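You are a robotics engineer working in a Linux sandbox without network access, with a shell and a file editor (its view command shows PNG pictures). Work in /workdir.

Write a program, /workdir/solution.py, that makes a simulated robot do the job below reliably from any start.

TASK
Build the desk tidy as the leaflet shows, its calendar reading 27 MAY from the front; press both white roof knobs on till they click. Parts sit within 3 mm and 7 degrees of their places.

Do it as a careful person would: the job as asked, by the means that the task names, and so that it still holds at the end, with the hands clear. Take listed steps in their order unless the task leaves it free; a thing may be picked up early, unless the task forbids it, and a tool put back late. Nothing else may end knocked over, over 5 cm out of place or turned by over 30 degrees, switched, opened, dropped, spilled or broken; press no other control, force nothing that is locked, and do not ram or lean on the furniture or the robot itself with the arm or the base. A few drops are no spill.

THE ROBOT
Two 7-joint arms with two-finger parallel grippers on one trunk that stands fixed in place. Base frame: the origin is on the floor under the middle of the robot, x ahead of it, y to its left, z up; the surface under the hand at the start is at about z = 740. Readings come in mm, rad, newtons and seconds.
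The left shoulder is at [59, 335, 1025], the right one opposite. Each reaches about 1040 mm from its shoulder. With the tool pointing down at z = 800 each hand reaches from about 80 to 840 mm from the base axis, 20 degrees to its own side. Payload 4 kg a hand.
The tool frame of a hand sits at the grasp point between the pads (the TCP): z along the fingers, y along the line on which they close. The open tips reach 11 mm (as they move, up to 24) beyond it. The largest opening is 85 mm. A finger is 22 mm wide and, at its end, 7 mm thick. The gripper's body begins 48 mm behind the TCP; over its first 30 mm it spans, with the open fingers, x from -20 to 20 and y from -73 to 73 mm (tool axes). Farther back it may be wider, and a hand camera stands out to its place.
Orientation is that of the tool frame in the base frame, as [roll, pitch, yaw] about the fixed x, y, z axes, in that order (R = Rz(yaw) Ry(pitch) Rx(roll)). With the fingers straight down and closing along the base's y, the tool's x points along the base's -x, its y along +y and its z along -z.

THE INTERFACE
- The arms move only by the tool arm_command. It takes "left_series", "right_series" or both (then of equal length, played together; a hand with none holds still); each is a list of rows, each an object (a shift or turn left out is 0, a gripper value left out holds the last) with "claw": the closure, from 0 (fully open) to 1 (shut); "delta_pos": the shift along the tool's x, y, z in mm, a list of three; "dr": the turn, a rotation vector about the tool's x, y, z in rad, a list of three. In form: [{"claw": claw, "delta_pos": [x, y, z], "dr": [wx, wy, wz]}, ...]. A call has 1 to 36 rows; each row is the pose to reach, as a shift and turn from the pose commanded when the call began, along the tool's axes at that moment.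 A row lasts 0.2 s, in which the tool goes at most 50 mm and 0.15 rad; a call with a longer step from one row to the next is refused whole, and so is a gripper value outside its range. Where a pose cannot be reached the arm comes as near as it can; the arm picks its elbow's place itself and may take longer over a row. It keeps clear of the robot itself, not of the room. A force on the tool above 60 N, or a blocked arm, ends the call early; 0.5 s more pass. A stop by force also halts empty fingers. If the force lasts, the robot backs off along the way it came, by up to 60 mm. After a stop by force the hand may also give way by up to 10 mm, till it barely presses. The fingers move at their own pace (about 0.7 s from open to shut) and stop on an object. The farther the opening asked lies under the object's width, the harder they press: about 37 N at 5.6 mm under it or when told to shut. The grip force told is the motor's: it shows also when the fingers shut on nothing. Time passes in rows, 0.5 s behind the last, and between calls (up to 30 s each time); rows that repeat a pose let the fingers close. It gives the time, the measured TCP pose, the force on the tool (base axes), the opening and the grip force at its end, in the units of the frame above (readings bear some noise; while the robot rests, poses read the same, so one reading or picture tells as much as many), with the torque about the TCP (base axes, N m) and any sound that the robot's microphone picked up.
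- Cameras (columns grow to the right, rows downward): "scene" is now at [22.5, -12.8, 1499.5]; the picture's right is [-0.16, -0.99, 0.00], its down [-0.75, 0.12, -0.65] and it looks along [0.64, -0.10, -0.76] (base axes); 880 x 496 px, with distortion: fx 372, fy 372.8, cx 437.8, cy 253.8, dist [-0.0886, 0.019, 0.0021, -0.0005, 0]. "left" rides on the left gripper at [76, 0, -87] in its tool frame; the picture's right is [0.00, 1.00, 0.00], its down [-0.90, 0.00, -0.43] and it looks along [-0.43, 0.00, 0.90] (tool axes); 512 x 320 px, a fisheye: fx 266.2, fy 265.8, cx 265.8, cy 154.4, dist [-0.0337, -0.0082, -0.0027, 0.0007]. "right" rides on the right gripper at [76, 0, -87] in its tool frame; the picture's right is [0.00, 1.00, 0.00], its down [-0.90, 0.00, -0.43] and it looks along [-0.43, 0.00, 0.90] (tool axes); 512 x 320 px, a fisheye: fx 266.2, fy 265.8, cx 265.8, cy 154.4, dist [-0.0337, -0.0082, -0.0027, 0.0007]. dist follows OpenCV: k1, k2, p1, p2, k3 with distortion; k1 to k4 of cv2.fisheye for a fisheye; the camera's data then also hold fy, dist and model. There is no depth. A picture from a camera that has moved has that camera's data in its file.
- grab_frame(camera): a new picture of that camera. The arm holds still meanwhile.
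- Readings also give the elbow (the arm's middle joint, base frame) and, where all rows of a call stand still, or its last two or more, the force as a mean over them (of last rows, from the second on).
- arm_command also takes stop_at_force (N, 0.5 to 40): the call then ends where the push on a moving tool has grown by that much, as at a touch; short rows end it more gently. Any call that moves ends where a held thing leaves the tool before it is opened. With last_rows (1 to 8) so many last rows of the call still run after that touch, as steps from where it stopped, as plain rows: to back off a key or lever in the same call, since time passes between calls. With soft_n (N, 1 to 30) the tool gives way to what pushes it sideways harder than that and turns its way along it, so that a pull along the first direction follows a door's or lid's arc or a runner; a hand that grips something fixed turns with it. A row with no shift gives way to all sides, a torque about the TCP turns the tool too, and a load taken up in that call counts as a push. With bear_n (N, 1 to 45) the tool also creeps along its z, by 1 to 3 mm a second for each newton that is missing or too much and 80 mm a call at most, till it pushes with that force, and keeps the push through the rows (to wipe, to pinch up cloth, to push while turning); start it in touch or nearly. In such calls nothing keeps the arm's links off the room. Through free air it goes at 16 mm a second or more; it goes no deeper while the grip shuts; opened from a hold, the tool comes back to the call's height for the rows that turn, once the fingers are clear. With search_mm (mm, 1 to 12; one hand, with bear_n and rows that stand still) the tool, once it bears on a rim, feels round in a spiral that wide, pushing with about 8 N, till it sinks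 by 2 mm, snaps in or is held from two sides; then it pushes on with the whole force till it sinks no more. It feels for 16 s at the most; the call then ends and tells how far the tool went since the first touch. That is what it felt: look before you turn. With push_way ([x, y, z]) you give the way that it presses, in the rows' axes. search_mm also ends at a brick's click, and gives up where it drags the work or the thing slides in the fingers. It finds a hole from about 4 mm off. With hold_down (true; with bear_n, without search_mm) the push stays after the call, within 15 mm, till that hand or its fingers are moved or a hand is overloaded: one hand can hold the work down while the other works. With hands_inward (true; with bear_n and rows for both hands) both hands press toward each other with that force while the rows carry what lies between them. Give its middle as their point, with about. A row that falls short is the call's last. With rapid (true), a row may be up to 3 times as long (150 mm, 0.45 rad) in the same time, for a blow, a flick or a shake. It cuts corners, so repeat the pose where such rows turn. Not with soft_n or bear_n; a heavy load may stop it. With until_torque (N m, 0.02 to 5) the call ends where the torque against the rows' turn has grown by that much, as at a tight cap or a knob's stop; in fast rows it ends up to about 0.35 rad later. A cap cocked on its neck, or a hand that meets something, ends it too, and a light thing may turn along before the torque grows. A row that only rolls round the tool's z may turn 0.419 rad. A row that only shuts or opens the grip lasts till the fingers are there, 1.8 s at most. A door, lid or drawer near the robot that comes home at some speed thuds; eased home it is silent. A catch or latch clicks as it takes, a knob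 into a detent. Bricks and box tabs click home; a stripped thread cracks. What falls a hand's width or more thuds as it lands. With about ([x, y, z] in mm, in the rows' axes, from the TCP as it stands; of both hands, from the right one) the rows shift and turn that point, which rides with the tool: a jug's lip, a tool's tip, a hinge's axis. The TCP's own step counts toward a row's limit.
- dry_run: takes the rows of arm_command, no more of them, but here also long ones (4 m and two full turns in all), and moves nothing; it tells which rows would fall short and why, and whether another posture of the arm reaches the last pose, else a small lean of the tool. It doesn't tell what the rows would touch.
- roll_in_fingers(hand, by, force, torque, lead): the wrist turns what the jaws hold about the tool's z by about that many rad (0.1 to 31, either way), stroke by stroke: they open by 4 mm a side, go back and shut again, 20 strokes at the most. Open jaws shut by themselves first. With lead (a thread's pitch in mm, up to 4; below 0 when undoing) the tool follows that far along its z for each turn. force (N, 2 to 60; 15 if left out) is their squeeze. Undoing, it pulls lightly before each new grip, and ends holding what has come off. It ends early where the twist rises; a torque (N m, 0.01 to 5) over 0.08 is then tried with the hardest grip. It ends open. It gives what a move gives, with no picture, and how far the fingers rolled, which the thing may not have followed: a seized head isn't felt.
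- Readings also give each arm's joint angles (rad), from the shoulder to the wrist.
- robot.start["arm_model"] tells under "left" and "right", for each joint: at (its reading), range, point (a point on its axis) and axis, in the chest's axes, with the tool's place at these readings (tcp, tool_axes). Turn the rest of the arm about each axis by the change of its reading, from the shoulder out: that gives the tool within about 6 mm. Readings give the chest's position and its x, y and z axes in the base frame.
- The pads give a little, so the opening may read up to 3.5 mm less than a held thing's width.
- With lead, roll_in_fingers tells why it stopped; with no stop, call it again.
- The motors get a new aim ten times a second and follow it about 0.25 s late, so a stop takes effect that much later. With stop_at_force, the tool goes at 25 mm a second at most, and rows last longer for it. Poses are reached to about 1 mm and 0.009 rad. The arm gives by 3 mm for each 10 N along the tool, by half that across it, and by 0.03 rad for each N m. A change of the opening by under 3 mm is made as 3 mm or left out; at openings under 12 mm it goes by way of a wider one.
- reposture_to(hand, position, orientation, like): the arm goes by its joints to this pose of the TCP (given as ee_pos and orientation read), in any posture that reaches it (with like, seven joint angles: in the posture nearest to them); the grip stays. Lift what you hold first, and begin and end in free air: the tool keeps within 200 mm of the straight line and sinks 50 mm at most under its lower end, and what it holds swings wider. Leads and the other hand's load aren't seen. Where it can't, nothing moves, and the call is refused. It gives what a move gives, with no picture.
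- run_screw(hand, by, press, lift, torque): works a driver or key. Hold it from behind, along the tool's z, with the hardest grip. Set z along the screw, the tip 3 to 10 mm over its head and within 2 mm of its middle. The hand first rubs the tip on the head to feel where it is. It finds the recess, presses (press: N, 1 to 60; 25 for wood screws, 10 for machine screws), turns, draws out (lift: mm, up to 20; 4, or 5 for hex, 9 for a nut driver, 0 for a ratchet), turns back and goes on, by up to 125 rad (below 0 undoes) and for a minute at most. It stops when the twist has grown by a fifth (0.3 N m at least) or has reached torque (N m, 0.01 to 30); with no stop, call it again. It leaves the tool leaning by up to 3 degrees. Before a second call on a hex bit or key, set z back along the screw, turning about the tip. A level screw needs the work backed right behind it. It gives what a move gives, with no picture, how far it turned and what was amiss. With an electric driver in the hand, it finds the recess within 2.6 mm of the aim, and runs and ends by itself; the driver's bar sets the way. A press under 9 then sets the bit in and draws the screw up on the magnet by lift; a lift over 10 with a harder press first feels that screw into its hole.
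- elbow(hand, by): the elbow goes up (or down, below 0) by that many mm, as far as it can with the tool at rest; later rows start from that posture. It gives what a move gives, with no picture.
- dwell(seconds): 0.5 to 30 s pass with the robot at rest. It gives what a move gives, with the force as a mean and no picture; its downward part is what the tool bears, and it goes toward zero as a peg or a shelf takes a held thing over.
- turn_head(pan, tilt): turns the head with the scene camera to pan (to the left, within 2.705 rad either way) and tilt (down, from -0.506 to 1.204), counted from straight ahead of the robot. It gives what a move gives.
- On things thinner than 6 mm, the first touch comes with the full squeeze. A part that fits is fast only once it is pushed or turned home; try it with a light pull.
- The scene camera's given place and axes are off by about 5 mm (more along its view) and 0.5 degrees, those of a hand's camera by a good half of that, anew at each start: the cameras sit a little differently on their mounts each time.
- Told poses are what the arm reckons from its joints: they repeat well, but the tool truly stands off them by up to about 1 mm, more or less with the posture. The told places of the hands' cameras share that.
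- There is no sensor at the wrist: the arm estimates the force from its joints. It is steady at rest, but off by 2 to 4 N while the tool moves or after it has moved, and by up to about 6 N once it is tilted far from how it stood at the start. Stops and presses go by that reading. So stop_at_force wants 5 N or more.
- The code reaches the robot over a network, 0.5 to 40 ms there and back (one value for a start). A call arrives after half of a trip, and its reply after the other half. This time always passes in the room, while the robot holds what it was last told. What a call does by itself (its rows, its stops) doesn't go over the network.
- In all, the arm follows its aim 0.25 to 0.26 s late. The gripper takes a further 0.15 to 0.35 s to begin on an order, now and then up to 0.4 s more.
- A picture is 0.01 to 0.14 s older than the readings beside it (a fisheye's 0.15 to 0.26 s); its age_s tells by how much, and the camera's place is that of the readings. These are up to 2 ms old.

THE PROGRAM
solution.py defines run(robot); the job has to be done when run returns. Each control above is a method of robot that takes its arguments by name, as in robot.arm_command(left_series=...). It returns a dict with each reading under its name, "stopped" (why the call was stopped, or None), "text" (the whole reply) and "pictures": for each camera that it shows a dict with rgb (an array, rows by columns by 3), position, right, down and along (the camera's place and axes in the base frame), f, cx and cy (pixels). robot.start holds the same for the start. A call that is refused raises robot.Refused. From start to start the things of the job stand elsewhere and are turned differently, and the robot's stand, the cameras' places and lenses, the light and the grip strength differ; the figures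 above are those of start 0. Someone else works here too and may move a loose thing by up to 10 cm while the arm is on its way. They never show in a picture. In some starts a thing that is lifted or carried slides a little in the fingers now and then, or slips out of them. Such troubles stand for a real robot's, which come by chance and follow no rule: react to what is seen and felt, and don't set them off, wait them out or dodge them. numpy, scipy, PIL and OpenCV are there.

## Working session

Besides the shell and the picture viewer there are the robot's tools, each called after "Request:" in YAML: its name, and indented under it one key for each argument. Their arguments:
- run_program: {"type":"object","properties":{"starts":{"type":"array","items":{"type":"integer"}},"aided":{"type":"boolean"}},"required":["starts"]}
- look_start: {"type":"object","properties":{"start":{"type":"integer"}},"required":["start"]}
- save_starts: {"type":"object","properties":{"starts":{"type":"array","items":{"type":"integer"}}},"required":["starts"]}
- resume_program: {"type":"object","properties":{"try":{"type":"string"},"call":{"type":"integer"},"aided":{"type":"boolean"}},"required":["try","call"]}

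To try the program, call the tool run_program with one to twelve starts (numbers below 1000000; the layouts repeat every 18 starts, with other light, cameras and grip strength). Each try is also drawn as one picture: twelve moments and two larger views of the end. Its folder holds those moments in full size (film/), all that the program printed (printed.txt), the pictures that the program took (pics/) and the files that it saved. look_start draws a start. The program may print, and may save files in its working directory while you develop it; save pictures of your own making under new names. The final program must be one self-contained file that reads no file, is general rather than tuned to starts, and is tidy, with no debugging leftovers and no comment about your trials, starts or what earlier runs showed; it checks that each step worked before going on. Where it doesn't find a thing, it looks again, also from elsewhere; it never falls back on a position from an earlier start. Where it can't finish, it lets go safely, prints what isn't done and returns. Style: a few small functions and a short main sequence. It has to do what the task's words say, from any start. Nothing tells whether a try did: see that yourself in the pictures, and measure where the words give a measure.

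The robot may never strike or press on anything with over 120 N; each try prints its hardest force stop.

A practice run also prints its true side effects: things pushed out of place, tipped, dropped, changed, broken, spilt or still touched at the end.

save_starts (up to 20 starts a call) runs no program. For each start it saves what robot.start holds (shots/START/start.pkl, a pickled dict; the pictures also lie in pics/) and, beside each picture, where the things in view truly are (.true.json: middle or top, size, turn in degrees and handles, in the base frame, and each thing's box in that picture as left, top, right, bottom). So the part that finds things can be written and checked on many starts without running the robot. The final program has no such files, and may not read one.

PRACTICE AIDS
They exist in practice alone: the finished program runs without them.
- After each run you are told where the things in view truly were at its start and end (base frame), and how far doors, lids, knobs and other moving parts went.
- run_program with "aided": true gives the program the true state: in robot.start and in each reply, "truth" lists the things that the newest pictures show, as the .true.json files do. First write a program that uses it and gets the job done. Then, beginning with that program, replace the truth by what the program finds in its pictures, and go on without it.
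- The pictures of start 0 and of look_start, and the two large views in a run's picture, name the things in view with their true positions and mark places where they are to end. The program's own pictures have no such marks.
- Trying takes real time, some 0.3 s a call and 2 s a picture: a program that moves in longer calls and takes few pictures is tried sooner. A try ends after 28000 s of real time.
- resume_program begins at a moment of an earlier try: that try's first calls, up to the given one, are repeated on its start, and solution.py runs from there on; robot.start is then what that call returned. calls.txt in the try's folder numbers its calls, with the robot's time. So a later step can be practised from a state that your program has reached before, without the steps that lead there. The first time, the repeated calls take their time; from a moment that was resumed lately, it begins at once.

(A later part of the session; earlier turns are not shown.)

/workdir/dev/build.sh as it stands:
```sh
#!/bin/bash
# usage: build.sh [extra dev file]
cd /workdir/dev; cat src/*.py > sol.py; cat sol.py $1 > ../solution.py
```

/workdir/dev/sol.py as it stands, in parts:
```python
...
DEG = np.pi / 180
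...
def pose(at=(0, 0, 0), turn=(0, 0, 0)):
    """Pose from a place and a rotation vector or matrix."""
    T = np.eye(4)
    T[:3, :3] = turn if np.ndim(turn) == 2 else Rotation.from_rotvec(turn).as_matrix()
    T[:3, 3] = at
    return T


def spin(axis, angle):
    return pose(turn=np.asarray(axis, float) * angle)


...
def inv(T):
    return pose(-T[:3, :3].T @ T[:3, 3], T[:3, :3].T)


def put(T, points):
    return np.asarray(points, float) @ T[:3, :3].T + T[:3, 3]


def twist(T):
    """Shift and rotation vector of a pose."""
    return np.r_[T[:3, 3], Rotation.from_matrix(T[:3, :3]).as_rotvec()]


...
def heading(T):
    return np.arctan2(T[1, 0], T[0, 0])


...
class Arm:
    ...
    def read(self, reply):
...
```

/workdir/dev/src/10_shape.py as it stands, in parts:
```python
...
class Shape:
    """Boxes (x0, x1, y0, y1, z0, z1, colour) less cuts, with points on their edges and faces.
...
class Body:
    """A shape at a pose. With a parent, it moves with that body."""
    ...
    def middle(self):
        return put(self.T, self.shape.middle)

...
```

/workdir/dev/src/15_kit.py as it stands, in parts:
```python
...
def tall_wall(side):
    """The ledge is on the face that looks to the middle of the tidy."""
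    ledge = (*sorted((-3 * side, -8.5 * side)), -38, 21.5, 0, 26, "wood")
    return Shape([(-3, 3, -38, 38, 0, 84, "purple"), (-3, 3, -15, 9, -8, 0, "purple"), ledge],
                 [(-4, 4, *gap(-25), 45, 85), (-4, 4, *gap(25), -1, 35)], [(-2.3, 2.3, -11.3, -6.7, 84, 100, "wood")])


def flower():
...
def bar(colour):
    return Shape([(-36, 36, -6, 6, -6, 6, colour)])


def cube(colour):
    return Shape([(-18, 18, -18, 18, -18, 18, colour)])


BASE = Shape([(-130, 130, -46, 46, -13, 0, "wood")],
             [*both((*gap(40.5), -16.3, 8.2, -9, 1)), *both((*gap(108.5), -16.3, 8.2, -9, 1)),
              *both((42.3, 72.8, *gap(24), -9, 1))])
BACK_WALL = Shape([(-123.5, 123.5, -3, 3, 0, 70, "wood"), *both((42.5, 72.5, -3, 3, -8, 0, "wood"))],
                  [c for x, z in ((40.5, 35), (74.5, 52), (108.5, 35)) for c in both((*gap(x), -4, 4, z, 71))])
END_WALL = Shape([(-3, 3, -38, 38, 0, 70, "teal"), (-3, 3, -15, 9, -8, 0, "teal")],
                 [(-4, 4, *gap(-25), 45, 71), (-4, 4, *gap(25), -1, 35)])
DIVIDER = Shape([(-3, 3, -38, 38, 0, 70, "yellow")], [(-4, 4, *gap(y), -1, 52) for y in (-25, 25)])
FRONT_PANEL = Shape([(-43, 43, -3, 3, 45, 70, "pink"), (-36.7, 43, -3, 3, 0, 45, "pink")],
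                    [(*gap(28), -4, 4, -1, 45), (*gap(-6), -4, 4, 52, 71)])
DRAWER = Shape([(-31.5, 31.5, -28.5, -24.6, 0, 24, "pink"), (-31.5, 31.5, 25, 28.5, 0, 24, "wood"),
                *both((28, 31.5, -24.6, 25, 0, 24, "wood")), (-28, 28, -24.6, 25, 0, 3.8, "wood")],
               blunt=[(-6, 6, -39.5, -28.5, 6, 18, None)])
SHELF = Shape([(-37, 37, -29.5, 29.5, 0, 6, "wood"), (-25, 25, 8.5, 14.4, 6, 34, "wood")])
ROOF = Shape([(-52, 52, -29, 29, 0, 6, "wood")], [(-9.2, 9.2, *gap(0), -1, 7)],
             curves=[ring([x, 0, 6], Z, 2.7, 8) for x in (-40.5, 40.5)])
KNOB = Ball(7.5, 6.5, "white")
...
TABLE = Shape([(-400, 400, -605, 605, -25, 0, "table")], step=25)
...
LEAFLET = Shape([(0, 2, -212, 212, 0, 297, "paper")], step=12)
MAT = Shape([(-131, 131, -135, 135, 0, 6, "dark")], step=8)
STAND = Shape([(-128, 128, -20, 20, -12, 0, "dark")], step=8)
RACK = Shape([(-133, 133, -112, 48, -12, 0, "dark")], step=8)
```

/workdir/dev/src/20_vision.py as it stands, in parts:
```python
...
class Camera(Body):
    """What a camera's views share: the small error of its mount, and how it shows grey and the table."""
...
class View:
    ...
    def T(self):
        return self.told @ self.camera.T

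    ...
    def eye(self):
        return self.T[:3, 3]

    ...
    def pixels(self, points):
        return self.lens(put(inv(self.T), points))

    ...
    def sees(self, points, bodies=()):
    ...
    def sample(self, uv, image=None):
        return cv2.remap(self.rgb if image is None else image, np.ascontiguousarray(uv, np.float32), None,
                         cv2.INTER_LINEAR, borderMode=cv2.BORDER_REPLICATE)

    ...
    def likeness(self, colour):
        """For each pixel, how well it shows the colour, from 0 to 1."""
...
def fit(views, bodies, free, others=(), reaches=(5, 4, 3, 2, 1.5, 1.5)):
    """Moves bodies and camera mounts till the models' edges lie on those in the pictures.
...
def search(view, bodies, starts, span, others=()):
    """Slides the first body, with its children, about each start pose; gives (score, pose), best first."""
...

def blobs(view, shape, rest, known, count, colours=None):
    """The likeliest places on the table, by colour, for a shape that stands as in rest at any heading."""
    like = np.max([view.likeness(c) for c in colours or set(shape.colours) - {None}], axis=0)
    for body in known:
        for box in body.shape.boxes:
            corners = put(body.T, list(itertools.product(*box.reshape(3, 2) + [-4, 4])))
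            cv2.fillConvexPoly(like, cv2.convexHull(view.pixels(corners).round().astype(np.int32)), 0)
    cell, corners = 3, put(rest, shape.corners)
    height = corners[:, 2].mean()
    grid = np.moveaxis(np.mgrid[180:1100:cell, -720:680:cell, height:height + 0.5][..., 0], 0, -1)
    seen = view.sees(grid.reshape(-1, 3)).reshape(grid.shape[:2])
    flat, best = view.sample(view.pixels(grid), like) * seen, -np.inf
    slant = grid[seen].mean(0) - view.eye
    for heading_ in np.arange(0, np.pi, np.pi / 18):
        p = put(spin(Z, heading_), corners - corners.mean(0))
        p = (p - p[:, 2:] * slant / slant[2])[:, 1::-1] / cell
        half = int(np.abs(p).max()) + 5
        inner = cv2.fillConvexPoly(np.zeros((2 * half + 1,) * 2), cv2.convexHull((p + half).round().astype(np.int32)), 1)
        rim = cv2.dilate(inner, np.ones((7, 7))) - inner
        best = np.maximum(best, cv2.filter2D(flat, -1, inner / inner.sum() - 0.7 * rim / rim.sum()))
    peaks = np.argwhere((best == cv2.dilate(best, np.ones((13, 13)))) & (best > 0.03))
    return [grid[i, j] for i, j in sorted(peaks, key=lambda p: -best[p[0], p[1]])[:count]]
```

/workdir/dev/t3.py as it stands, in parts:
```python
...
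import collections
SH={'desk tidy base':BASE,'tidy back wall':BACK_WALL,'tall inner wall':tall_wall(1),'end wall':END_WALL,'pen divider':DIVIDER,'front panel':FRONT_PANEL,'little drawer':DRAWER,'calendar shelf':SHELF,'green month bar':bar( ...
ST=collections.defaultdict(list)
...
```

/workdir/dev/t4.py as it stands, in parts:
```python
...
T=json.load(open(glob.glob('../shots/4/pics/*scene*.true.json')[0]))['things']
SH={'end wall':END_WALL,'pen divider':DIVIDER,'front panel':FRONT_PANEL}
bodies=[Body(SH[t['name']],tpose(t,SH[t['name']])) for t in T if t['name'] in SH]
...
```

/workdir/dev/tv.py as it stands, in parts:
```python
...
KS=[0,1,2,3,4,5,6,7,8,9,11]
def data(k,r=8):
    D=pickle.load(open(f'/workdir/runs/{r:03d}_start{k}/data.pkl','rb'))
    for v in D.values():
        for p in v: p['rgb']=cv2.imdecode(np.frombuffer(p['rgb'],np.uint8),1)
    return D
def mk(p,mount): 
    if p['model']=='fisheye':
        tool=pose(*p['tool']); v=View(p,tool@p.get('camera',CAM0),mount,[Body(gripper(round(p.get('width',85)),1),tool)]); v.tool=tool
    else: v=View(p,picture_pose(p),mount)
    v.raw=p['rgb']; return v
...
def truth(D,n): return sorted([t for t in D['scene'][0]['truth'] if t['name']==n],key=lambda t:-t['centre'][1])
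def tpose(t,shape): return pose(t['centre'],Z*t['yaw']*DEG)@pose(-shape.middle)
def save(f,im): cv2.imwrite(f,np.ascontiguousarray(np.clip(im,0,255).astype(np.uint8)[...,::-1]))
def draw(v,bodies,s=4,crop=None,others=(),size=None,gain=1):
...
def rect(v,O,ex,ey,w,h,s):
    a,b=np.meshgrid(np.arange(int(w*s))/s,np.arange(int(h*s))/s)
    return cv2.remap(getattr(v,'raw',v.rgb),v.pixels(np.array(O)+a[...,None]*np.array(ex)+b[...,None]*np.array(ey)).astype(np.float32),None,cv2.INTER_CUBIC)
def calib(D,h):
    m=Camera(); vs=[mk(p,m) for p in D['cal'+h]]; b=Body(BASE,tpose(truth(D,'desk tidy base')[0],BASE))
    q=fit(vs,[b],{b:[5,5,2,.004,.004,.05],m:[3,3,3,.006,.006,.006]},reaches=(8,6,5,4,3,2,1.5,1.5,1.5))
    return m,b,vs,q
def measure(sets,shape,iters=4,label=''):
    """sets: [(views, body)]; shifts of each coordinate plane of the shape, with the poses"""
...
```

View /tmp/a.png

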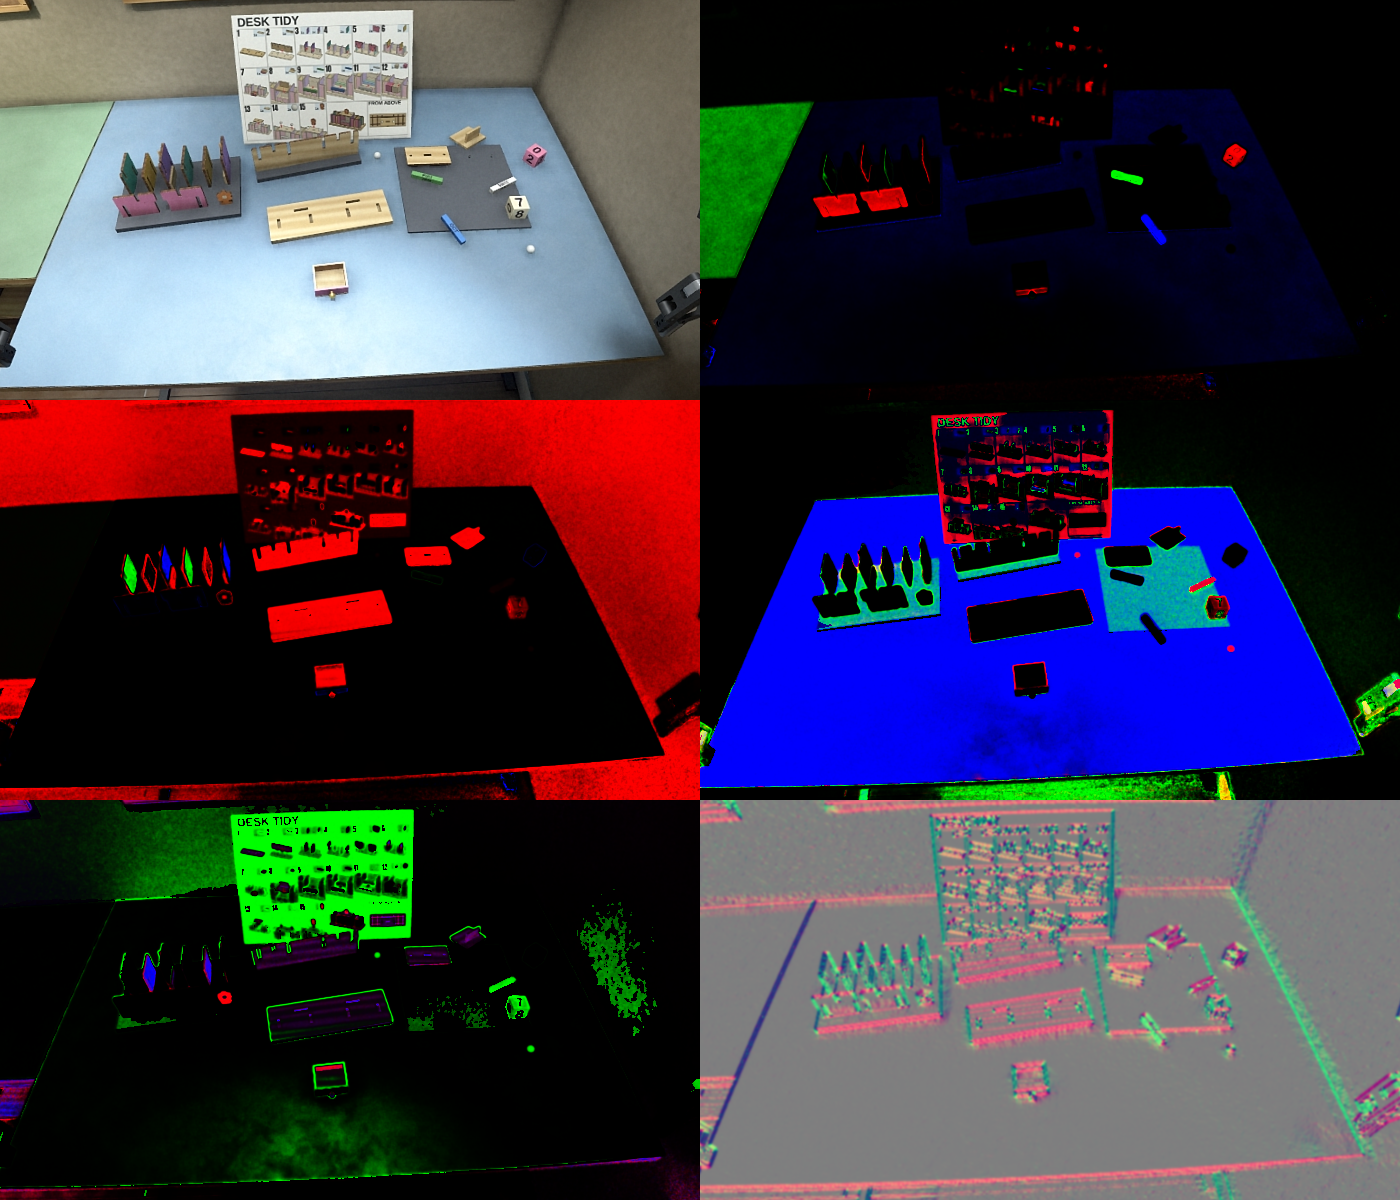

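```bash
cd /workdir/dev; python - <<'E'
s=open('src/20_vision.py').read()
a=s.index('def blobs')
s=s[:a]+'''def blobs(view, shape, rest, table, known, colours):
    """The likeliest places on the table, by colour, for a shape that stands as in rest at any heading."""
    like = np.max([view.likeness(c) for c in colours], axis=0)
    for body in known:
        for box in body.shape.boxes:
            corners = put(body.T, list(itertools.product(*box.reshape(3, 2) + [-4, 4])))
            cv2.fillConvexPoly(like, cv2.convexHull(view.pixels(corners).round().astype(np.int32)), 0)
    cell, corners = 3, put(rest, shape.corners)
    grid = np.moveaxis(np.mgrid[-400:400:cell, -600:600:cell, 0:1][..., 0], 0, -1) + table.T[:3, 3]
    grid[..., 2] = corners[:, 2].mean()
    seen = view.sees(grid.reshape(-1, 3)).reshape(grid.shape[:2])
    flat, best = view.sample(view.pixels(grid), like) * seen, -np.inf
    slant = grid[seen].mean(0) - view.eye
    for turn in np.arange(0, np.pi, np.pi / 18):
        p = put(spin(Z, turn), corners - corners.mean(0))
        p = (p - p[:, 2:] * slant / slant[2])[:, 1::-1] / cell
        half = int(np.abs(p).max()) + 5
        inner = np.zeros((2 * half + 1, 2 * half + 1))
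        cv2.fillConvexPoly(inner, cv2.convexHull((p + half).round().astype(np.int32)), 1)
        rim = cv2.dilate(inner, np.ones((7, 7))) - inner
        best = np.maximum(best, cv2.filter2D(flat, -1, inner / inner.sum() - 0.7 * rim / rim.sum()))
    peaks = np.argwhere((best == cv2.dilate(best, np.ones((13, 13)))) & (best > 0.02))
    return [grid[i, j] for i, j in sorted(peaks, key=lambda p: -best[p[0], p[1]])]


'''
open('src/20_vision.py','w').write(s)
E
cat > t5.py <<'E'
from tv import *
def spot(view,bodies,rest,table,known,headings,count,span,colours=None,shape=None):
    shape=shape or bodies[0].shape; found=[]
    rest=pose(-put(rest,shape.corners).mean(0)*[1,1,0])@rest
    for place in blobs(view,shape,rest,table,known,colours or set(shape.colours)-{None})[:count]:
        found.append(search(view,bodies,[pose(place*[1,1,0])@spin(Z,a*DEG)@rest for a in headings],span,known)[0])
    return sorted(found,key=lambda f:-f[0])
def polish(view,bodies,known):
    b=bodies[0]; s,b.T=search(view,bodies,[b.T@spin(Z,a*DEG) for a in (-4,-2,0,2,4)],12,known)[0]
    fit([view],bodies,{b:[5,5,.1,1e-4,1e-4,.05]},known,(3,2,1.5)); return s
ims=[]
for k in KS:
    t0=time.time(); D=data(k); v=mk(D['scene'][0],Camera()); out=[]
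    table=Body(TABLE,pose([660,-30,740])); 
    s,table.T=search(v,[table],[pose([x,y,740]) for x in (580,660,740) for y in (-70,10,90)],44)[0]; fit([v],[table],{table:[10,10,.1,1e-4,1e-4,.01]},(),(4,3,2))
    leaf=Body(LEAFLET,np.eye(4)); s2,leaf.T=search(v,[leaf],[table.T@pose([195,15,0],Z*a*DEG)@spin(Y,30*DEG) for a in range(-12,13,3)],60)[0]; polish(v,[leaf],[])
    known=[leaf]
    mat=Body(MAT,np.eye(4)); s3,mat.T=spot(v,[mat],pose(Z*740),table,known,range(-12,13,3),3,30)[0]; polish(v,[mat],known)
    print(k,'table',table.T[:2,3],'%.2f %.1f'%(s,heading(table.T)/DEG),'leaf',leaf.T[:2,3]-table.T[:2,3],'%.2f %.0f'%(s2,heading(leaf.T)/DEG),'mat',mat.T[:2,3]-table.T[:2,3],'%.2f %.0f'%(s3,heading(mat.T)/DEG),end=' ')
    rack=Body(RACK,np.eye(4)); kids=[Body(sh,pose([x,y,z],Z*a),rack) for sh,x,y,z,a in ((END_WALL,-110,0,0,0),(DIVIDER,-66,0,-8,0),(tall_wall(-1),-22,0,0,0),(END_WALL,22,0,0,0),(DIVIDER,66,0,-8,0),(tall_wall(1),110,0,0,0),(FRONT_PANEL,-79.2,-92,-8,np.pi),(FRONT_PANEL,20.9,-92,-8,0),(flower(),105,-92,0,0))]
    s,rack.T=spot(v,[rack,*kids],pose(Z*752),table,known,range(-135,-44,5),1,36,('teal','purple','yellow','pink'),Shape([(-120,110,-92,38,0,70,None)]))[0]; polish(v,[rack,*kids],known); known+=[rack,*kids]
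    print('rack %.2f'%s,kids[0].middle[:2]-truth(D,'end wall')[0]['centre'][:2],end=' ')
    found={}
    for n,sh,z,hs,c in (('desk tidy base',BASE,753,range(0,180,4),2),('tidy back wall',BACK_WALL,752,range(-130,-50,4),2),('pink date cube',cube('pink'),761,range(0,90,10),2),('green month bar',bar('green'),749,range(0,180,8),2),('blue month bar',bar('blue'),749,range(0,180,8),2),('roof',ROOF,753,range(0,180,8),4),('little drawer',DRAWER,743,range(0,360,10),4),('calendar shelf',SHELF,743,range(0,360,10),3),('cream date cube',cube('cream'),763,range(0,90,10),3),('white month bar',bar('white'),749,range(0,180,8),4),('knob',KNOB,749,[0],8),('knob2',KNOB,749,[0],8)):
        b=Body(sh,np.eye(4)); f=spot(v,[b],pose(Z*z),table,known,hs,c,16); b.T=f[0][1]; polish(v,[b],known); known.append(b); t=truth(D,n)
        print(n.split()[-2 if ' ' in n else 0][:4],'%.2f/%.2f'%(f[0][0],f[1][0] if len(f)>1 else 0),('%.0f,%.0f'%(np.linalg.norm(b.middle[:2]-t[0]['centre'][:2]),(heading(b.T)/DEG-t[0]['yaw']+180)%360-180)) if t else '',end='; ')
    print('%.0fs'%(time.time()-t0))
    if k in(2,5): ims.append(draw(v,[table,mat],s=2)[150:850,150:1650]*0+draw(v,known+[table,mat],s=2)[150:850,150:1650])
save('/tmp/a.png',grid(ims,1))
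E
./build.sh; python t5.py
```

```text
0 table [679.22 -41.26] 0.34 -0.0 leaf [198.83   7.47] 0.20 9 mat [  21.55 -298.84] 0.16 0 rack 0.13 [-4.32 -0.02] tidy 0.25/0.14 222,-62; back 0.11/0.07 786,-29; date 0.23/0.07 6,179; mont 0.29/0.00 7,-180; mont 0.49/0.06 8,-179; roof 0.43/0.18 ; litt 0.42/0.17 9,0; cale 0.20/0.16 306,-18; date 0.16/0.12 ; mont 0.25/0.25 290,-105; knob 0.17/0.17 ; knob 0.17/0.15 ; 7s
1 table [577.56 -27.46] 0.33 0.1 leaf [165.2   80.32] 0.27 3 mat [  21.98 -305.04] 0.31 0 rack 0.21 [-2.06  1.64] tidy 0.33/0.27 3,1; back 0.31/0.17 3,1; date 0.45/0.08 8,91; mont 0.36/0.14 4,0; mont 0.48/0.03 4,-179; roof 0.57/0.24 ; litt 0.26/0.22 7,-1; cale 0.45/0.11 4,-0; date 0.31/0.30 ; mont 0.24/0.14 8,-1; knob 0.41/0.30 ; knob 0.30/0.20 ; 9s
2 table [678.55 -23.17] 0.38 0.1 leaf [192.73 -10.66] 0.29 -8 mat [  22.27 -304.95] 0.34 0 rack 0.23 [0.47 8.26] tidy 0.49/0.23 8,180; back 0.28/0.01 8,2; date 0.44/0.01 7,179; mont 0.40/0.12 11,-0; mont 0.45/0.05 6,180; roof 0.58/0.22 ; litt 0.33/0.21 8,0; cale 0.45/0.44 8,0; date 0.36/0.34 ; mont 0.25/0.11 10,-180; knob 0.38/0.30 ; knob 0.30/0.26 ; 7s
3 table [638.01  59.67] 0.38 0.1 leaf [169.31  83.07] 0.28 -5 mat [  26.08 -295.81] 0.28 -3 rack 0.22 [ 1.17 -9.2 ] tidy 0.47/0.26 8,-179; back 0.35/0.05 6,1; date 0.37/0.04 11,-89; mont 0.42/0.11 6,-180; mont 0.15/0.06 9,-1; roof 0.53/0.26 ; litt 0.37/0.23 11,0; cale 0.46/0.10 7,0; date 0.33/0.31 ; mont 0.17/0.14 821,-7; knob 0.31/0.25 ; knob 0.25/0.17 ; 7s
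4 table [678.63  15.81] 0.39 0.1 leaf [188.12  -7.03] 0.36 -2 mat [  13.55 -305.23] 0.25 0 rack 0.21 [-9.53 -4.85] tidy 0.49/0.22 9,180; back 0.35/0.10 6,-3; date 0.45/0.02 12,-178; mont 0.50/0.12 7,-180; mont 0.49/0.06 9,175; roof 0.58/0.25 ; litt 0.29/0.19 10,-1; cale 0.39/0.11 8,1; date 0.37/0.36 ; mont 0.33/0.07 7,1; knob 0.37/0.37 ; knob 0.37/0.20 ; 9s
5 table [635.4  -86.84] 0.36 -0.2 leaf [189.35  57.78] 0.27 10 mat [  26.81 -305.33] 0.36 -0 rack 0.19 [10.88 -2.93] tidy 0.38/0.24 11,179; back 0.32/0.13 12,-0; date 0.34/0.07 6,178; mont 0.43/0.12 6,180; mont 0.44/0.05 10,180; roof 0.59/0.25 ; litt 0.37/0.20 6,0; cale 0.45/0.10 6,-1; date 0.29/0.14 ; mont 0.40/0.34 775,27; knob 0.46/0.45 ; knob 0.45/0.28 ; 9s
6 table [735.79  25.69] 0.38 -0.1 leaf [186.89  -6.96] 0.42 -2 mat [   9.44 -306.14] 0.30 -0 rack 0.23 [-2.02  3.76] tidy 0.26/0.07 301,-98; back 0.16/0.07 463,-6; date 0.37/0.03 5,-89; mont 0.40/0.10 8,-179; mont 0.48/0.05 9,179; roof 0.53/0.26 ; litt 0.32/0.22 16,1; cale 0.45/0.16 13,0; date 0.36/0.13 ; mont 0.26/0.10 11,-0; knob 0.29/0.25 ; knob 0.25/0.17 ; 8s
7 table [586.93  65.23] 0.34 0.1 leaf [182.76   0.89] 0.37 1 mat [ -17.64 -299.53] 0.11 -1 rack 0.12 [2.67 5.27] tidy 0.27/0.26 7,180; back 0.31/0.10 6,-0; date 0.36/0.07 6,-0; mont 0.49/0.00 9,-0; mont 0.55/0.05 7,-0; roof 0.60/0.30 ; litt 0.49/0.24 8,0; cale 0.45/0.11 5,-1; date 0.12/0.11 ; mont 0.30/0.11 9,-178; knob 0.46/0.31 ; knob 0.31/0.22 ; 8s
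8 table [646.    78.55] 0.39 -0.0 leaf [187.79  87.7 ] 0.16 7 mat [  21.39 -305.15] 0.22 -0 rack 0.20 [13.83 13.46] tidy 0.23/0.13 298,-134; back 0.09/0.05 630,-2; date 0.41/0.06 18,1; mont 0.36/0.11 15,1; mont 0.47/0.03 15,-180; roof 0.55/0.24 ; litt 0.39/0.21 18,1; cale 0.42/0.11 15,-0; date 0.26/0.21 ; mont 0.29/0.28 943,172; knob 0.29/0.24 ; knob 0.24/0.23 ; 9s
9 table [572.99  16.67] 0.29 0.3 leaf [188.82  12.75] 0.41 -4 mat [  23.01 -304.83] 0.21 0 rack 0.21 [-9.49 -4.64] tidy 0.47/0.24 7,-180; back 0.30/0.19 7,-0; date 0.27/0.02 8,176; mont 0.34/0.14 7,0; mont 0.17/0.10 10,-180; roof 0.55/0.24 ; litt 0.32/0.22 11,1; cale 0.40/0.07 11,0; date 0.34/0.31 ; mont 0.46/0.04 4,1; knob 0.35/0.30 ; knob 0.30/0.22 ; 9s
11 table [627.51 -30.98] 0.39 0.0 leaf [187.87  -1.49] 0.42 -1 mat [85.42 -9.57] 0.02 -1 rack 0.23 [-4.19  7.44] tidy 0.24/0.13 316,79; back 0.11/0.01 727,-29; date 0.46/0.02 6,-89; mont 0.37/0.00 7,0; mont 0.35/0.05 7,1; roof 0.61/0.29 ; litt 0.34/0.24 7,-0; cale 0.46/0.24 1,-0; date 0.36/0.34 ; mont 0.42/0.08 2,-180; knob 0.41/0.33 ; knob 0.33/0.24 ; 8s
```

View /tmp/a.png

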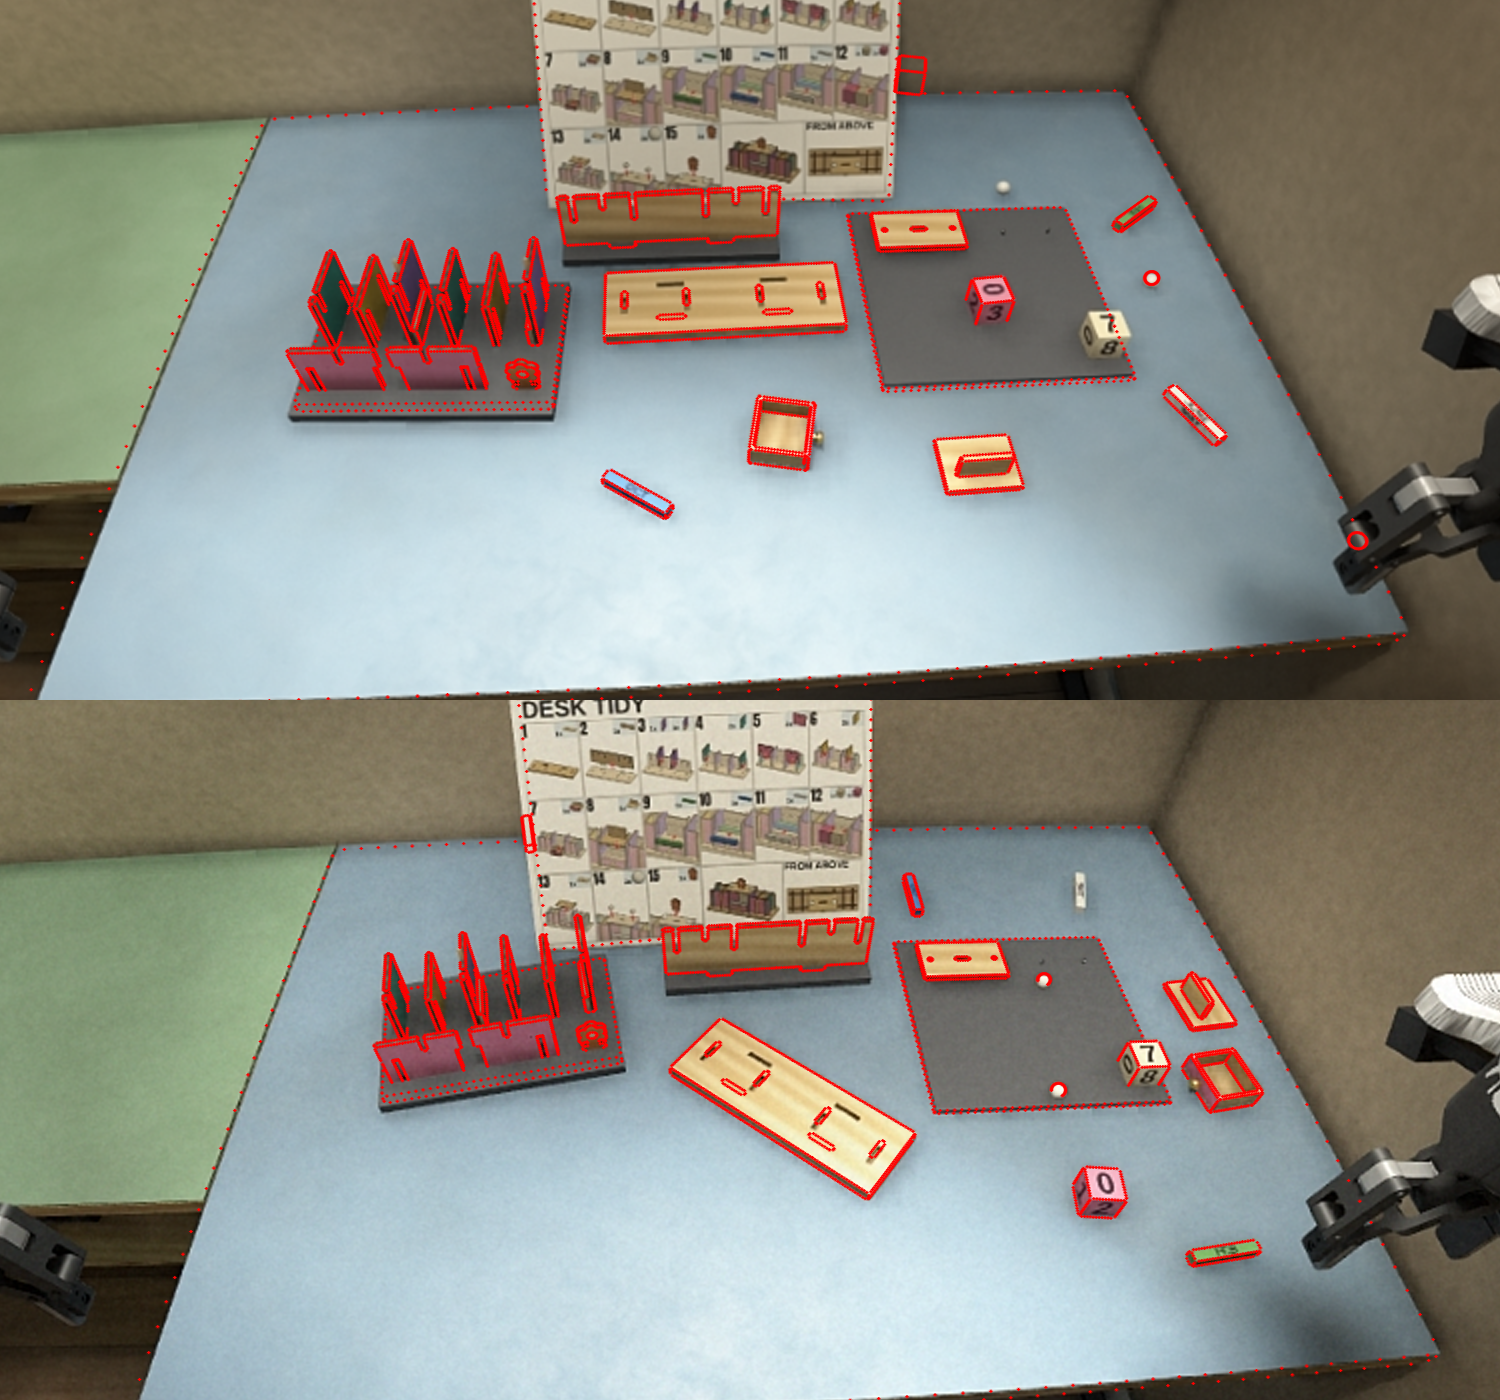

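```bash
cd /workdir/dev; cat > t6.py <<'E'
from tv import *
SH={'desk tidy base':BASE,'tidy back wall':BACK_WALL,'end wall':END_WALL,'pen divider':DIVIDER,'front panel':FRONT_PANEL,'little drawer':DRAWER,'calendar shelf':SHELF,'green month bar':bar('green'),'blue month bar':bar('blue'),'white month bar':bar('white'),'pink date cube':cube('pink')}
S={n:[] for n in('table','mat','rack','stand','leaf')}
RACK=Shape([(-136, 136, -126, 48, -12, 0, "dark")], step=8);STAND = Shape([(-126, 126, -22, 22, -12, 0, "dark")], step=8)
ims=[]
for k in KS:
    D=data(k); m=Camera(); v=mk(D['scene'][0],m); bodies=[Body(SH[t['name']],tpose(t,SH[t['name']])) for t in D['scene'][0]['truth'] if t['name'] in SH]
    fit([v],bodies,{m:[5,5,8,.01,.01,.01]},(),(6,5,4,3,2,1.5))
    table=Body(TABLE,np.eye(4)); s,table.T=search(v,[table],[pose([x,y,740]) for x in (580,660,740) for y in (-70,10,90)],44)[0]; fit([v],[table],{table:[10,10,.1,1e-4,1e-4,.01]},(),(4,3,2))
    mat=Body(MAT,table.T@pose([22,-305,0])); fit([v],[mat],{mat:[10,10,.1,1e-4,1e-4,.03]},bodies,(6,4,3,2))
    e=truth(D,'end wall'); R=spin(Z,e[0]['yaw']*DEG); rack=Body(RACK,pose([*e[0]['centre'][:2],752])@R@pose([110,0,0]))
    t=truth(D,'tidy back wall')[0]; stand=Body(STAND,pose([*t['centre'][:2],752],Z*t['yaw']*DEG))
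    leaf=Body(LEAFLET,np.eye(4)); s2,leaf.T=search(v,[leaf],[table.T@pose([190,y,0],Z*a*DEG)@spin(Y,30*DEG) for a in range(-12,13,2) for y in (-40,40,120)],40,bodies)[0]
    q=fit([v],[leaf],{leaf:[10,10,1,.003,.05,.05]},bodies,(5,4,3,2,2,1.5))
    print(k,twist(m.T)*[1,1,1,57,57,57],'mat',twist(inv(table.T)@mat.T)[[0,1,5]],'leaf %.2f'%q[0],twist(inv(table.T)@leaf.T)*[1,1,1,57,57,57])
    for n,b in zip(S,(table,mat,rack,stand,leaf)): b.others=bodies; S[n].append(([v],b))
    if k in(5,8): ims.append(draw(v,[mat,rack,stand,leaf],s=2,others=bodies)[0:620,300:1300])
for n in ('table','mat'): measure(S[n],S[n][0][1].shape,label=n)
save('/tmp/a.png',grid(ims,2))
E
python t6.py
```

```text
0 [ 2.3   4.94 12.43  0.41 -0.24  0.03] mat [  15.75 -304.24    0.  ] leaf 0.98 [177.78   9.11   6.68   0.55  28.81   5.53]
1 [ 0.51  4.73 -1.79  0.36  0.13  0.06] mat [  23.32 -303.82   -0.  ] leaf 0.86 [164.11 101.58   8.83  -1.26  29.74  -5.03]
2 [ 2.81 -1.14  0.63 -0.11  0.28 -0.03] mat [  21.61 -304.45    0.  ] leaf 0.97 [191.57 -13.42   2.33  -1.19  28.49  -6.6 ]
3 [ 0.21  1.22 -3.34 -0.09 -0.41  0.28] mat [  23.68 -297.71   -0.05] leaf 0.89 [161.6   88.33   7.88  -0.09  30.07  -5.03]
4 [-6.04 -1.73  3.11  0.25  0.09  0.07] mat [  20.7  -302.79    0.01] leaf 0.98 [192.96  -9.19   4.81   0.91  28.58   6.36]
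5 [-4.68  5.92 -0.52 -0.17  0.07 -0.29] mat [  15.75 -304.98    0.  ] leaf 0.98 [171.59  70.49   3.25  -0.73  29.43   0.85]
6 [ 4.83  3.98 -0.82  0.39 -0.01 -0.1 ] mat [  13.89 -304.46    0.  ] leaf 0.95 [187.63  -0.48   4.06  -0.61  27.34  -4.65]
7 [ 1.25  3.68 -3.31  0.04  0.24 -0.01] mat [  32.82 -310.42   -0.02] leaf 0.97 [183.71  -4.26   6.8   -0.51  29.45  -4.04]
8 [ 7.91 12.05 -7.68  0.21  0.13  0.36] mat [  22.25 -312.58   -0.01] leaf 0.84 [200.76 132.58  -5.51   0.85  29.21   2.47]
9 [-2.08  0.84  0.29  0.36 -0.05  0.27] mat [  23.35 -305.17   -0.  ] leaf 0.88 [190.46   4.19   4.6    0.46  29.     7.39]
11 [ 0.65 -1.81 12.19 -0.02  0.19 -0.08] mat [  27.62 -308.61   -0.01] leaf 0.81 [187.14  -5.39  -1.05   0.02  30.03   0.11]
table x -400>-401.3(83) 400>400.9(2)
table y -605>-604.7(10) 605>604.8(6)
table z -25>-12.4(3) 0>-12.1(18)
table z0 [np.float64(749.2), np.float64(749.1), np.float64(748.9), np.float64(749.1), np.float64(748.8), np.float64(748.7), np.float64(749.6), np.float64(748.8), np.float64(754.4), np.float64(748.7), np.float64(749.7)]
mat x -131>-131.9(23) 131>131.7(2)
mat y -135>-135.5(6) 135>135.6(23)
mat z 0>3.1(6) 6>3.2(11)
mat z0 [np.float64(741.0), np.float64(742.2), np.float64(742.1), np.float64(739.2), np.float64(742.2), np.float64(742.4), np.float64(743.1), np.float64(741.6), np.float64(750.2), np.float64(742.0), np.float64(740.4)]
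```

View /tmp/a.png

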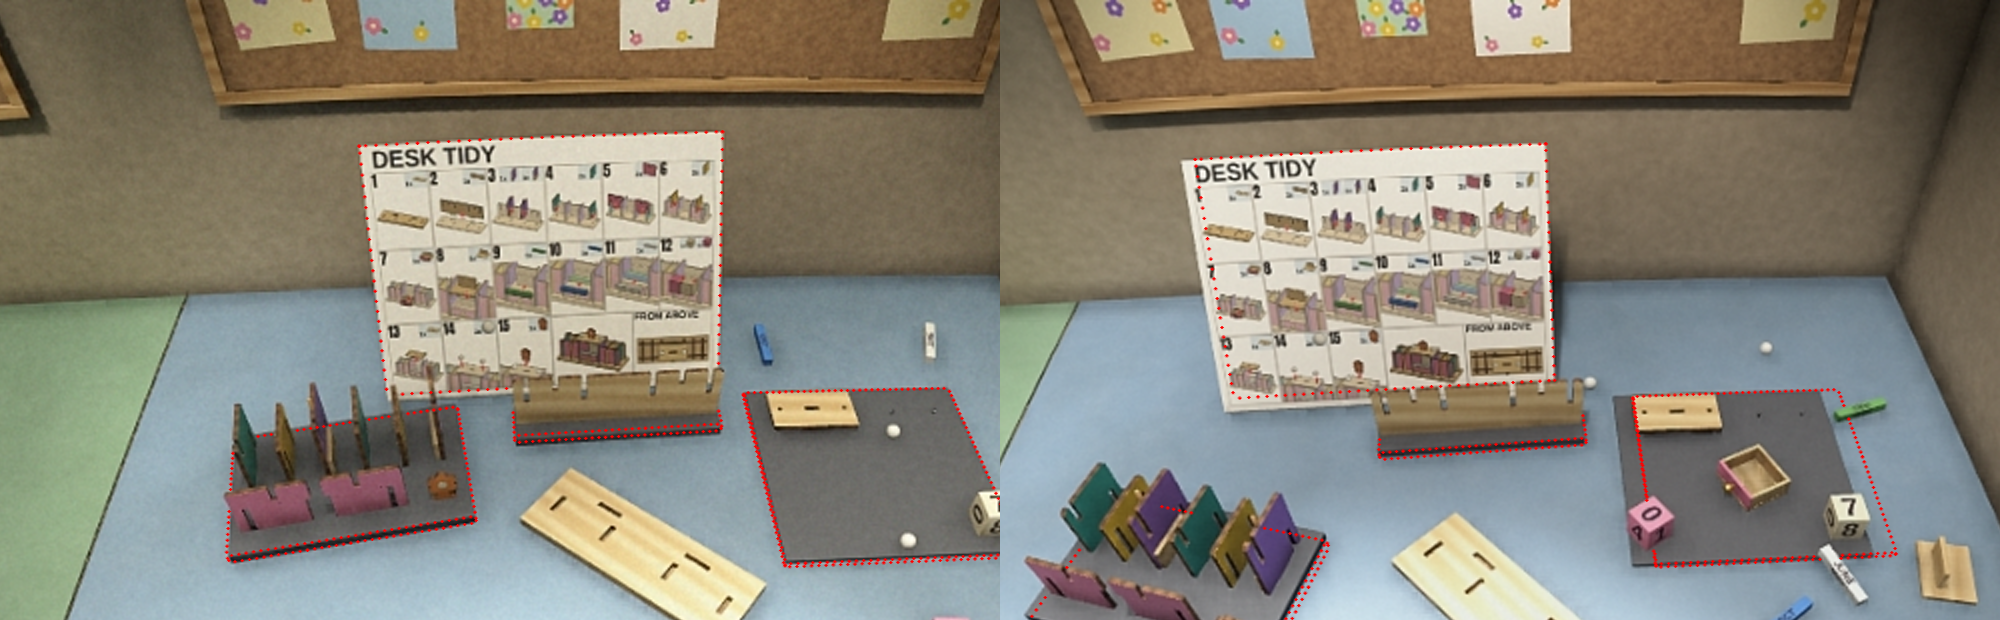

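```bash
cd /workdir/dev; df -h /workdir | tail -1; cat > t7.py <<'E'
from tv import *
import collections
# faces: normal, text-right, text-up as guessed; rectified pictures gathered over starts
F={'front':(-Y,X,Z),'top':(Z,X,Y),'back':(Y,-X,Z),'left':(-X,-Y,Z),'right':(X,Y,Z)}
G=collections.defaultdict(list)
def gather(name,sh,v,b):
    for fn,(n,r,u) in F.items():
        if name[0]=='w' and fn in('left','right'): continue
        h=sh.size/2; c=n*h; e=put(inv(b.T),v.eye)-c; cs=e@n/np.linalg.norm(e); w,hh=abs(r)@h,abs(u)@h
        if cs>.42 and np.linalg.norm(e)<330 and v.sees(put(b.T,[c+a*w*r+d*hh*u+n for a in(-1,1) for d in(-1,1)])).all():
            im=rect(v,put(b.T,c-w*r+hh*u),b.T[:3,:3]@r,-b.T[:3,:3]@u,2*w,2*hh,4).astype(float).sum(2)
            G[name,fn].append((cs/np.linalg.norm(e),im/np.percentile(im,75)))
for r,ks in((8,KS),(10,(2,3,7))):
  for k in ks:
    D=data(k,r); m,b,vs,q=calib(D,'right')
    for n,ps in D.items():
        if n in('scene','calleft','back','rack','earlyleft','fingers'): continue
        for p in ps:
            v=mk(p,m)
            for t in p['truth']:
                sh={'pink date cube':cube('pink'),'cream date cube':cube('cream'),'white month bar':bar('white')}.get(t['name'])
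                if sh and not t['tilt'] and np.linalg.norm(v.eye-t['centre'])<330:
                    b=Body(sh,tpose(t,sh))
                    if fit([v],[b],{b:[2,2,1,.003,.003,.02]},reaches=(3,2,1.5,1.5))[0]>.6: gather(t['name'],sh,v,b)
rows=[]
for key in sorted(G):
    g=sorted(G[key],key=lambda x:-x[0])[:5]; print(key,len(G[key]))
    rows.append(np.mean([x[1] for x in g],0))
pickle.dump(dict(zip(sorted(G),rows)),open('faces.pkl','wb'))
cs=[r for r in rows if r.shape[0]>100]; bs=[r for r in rows if r.shape[0]<100]
A=grid(cs,5); B=np.hstack(bs); W=max(A.shape[1],B.shape[1])
save('/tmp/a.png',np.dstack([np.vstack([np.pad(A,((0,0),(0,W-A.shape[1]))),np.pad(B,((0,0),(0,W-B.shape[1])))])*200]*3))
E
python t7.py
```

```text
/dev/vda        252G  1.8G   80G   3% /
('pink date cube', 'back') 3
('pink date cube', 'front') 5
('pink date cube', 'left') 3
('pink date cube', 'right') 3
('pink date cube', 'top') 21
('white month bar', 'back') 1
('white month bar', 'front') 7
('white month bar', 'top') 19
```

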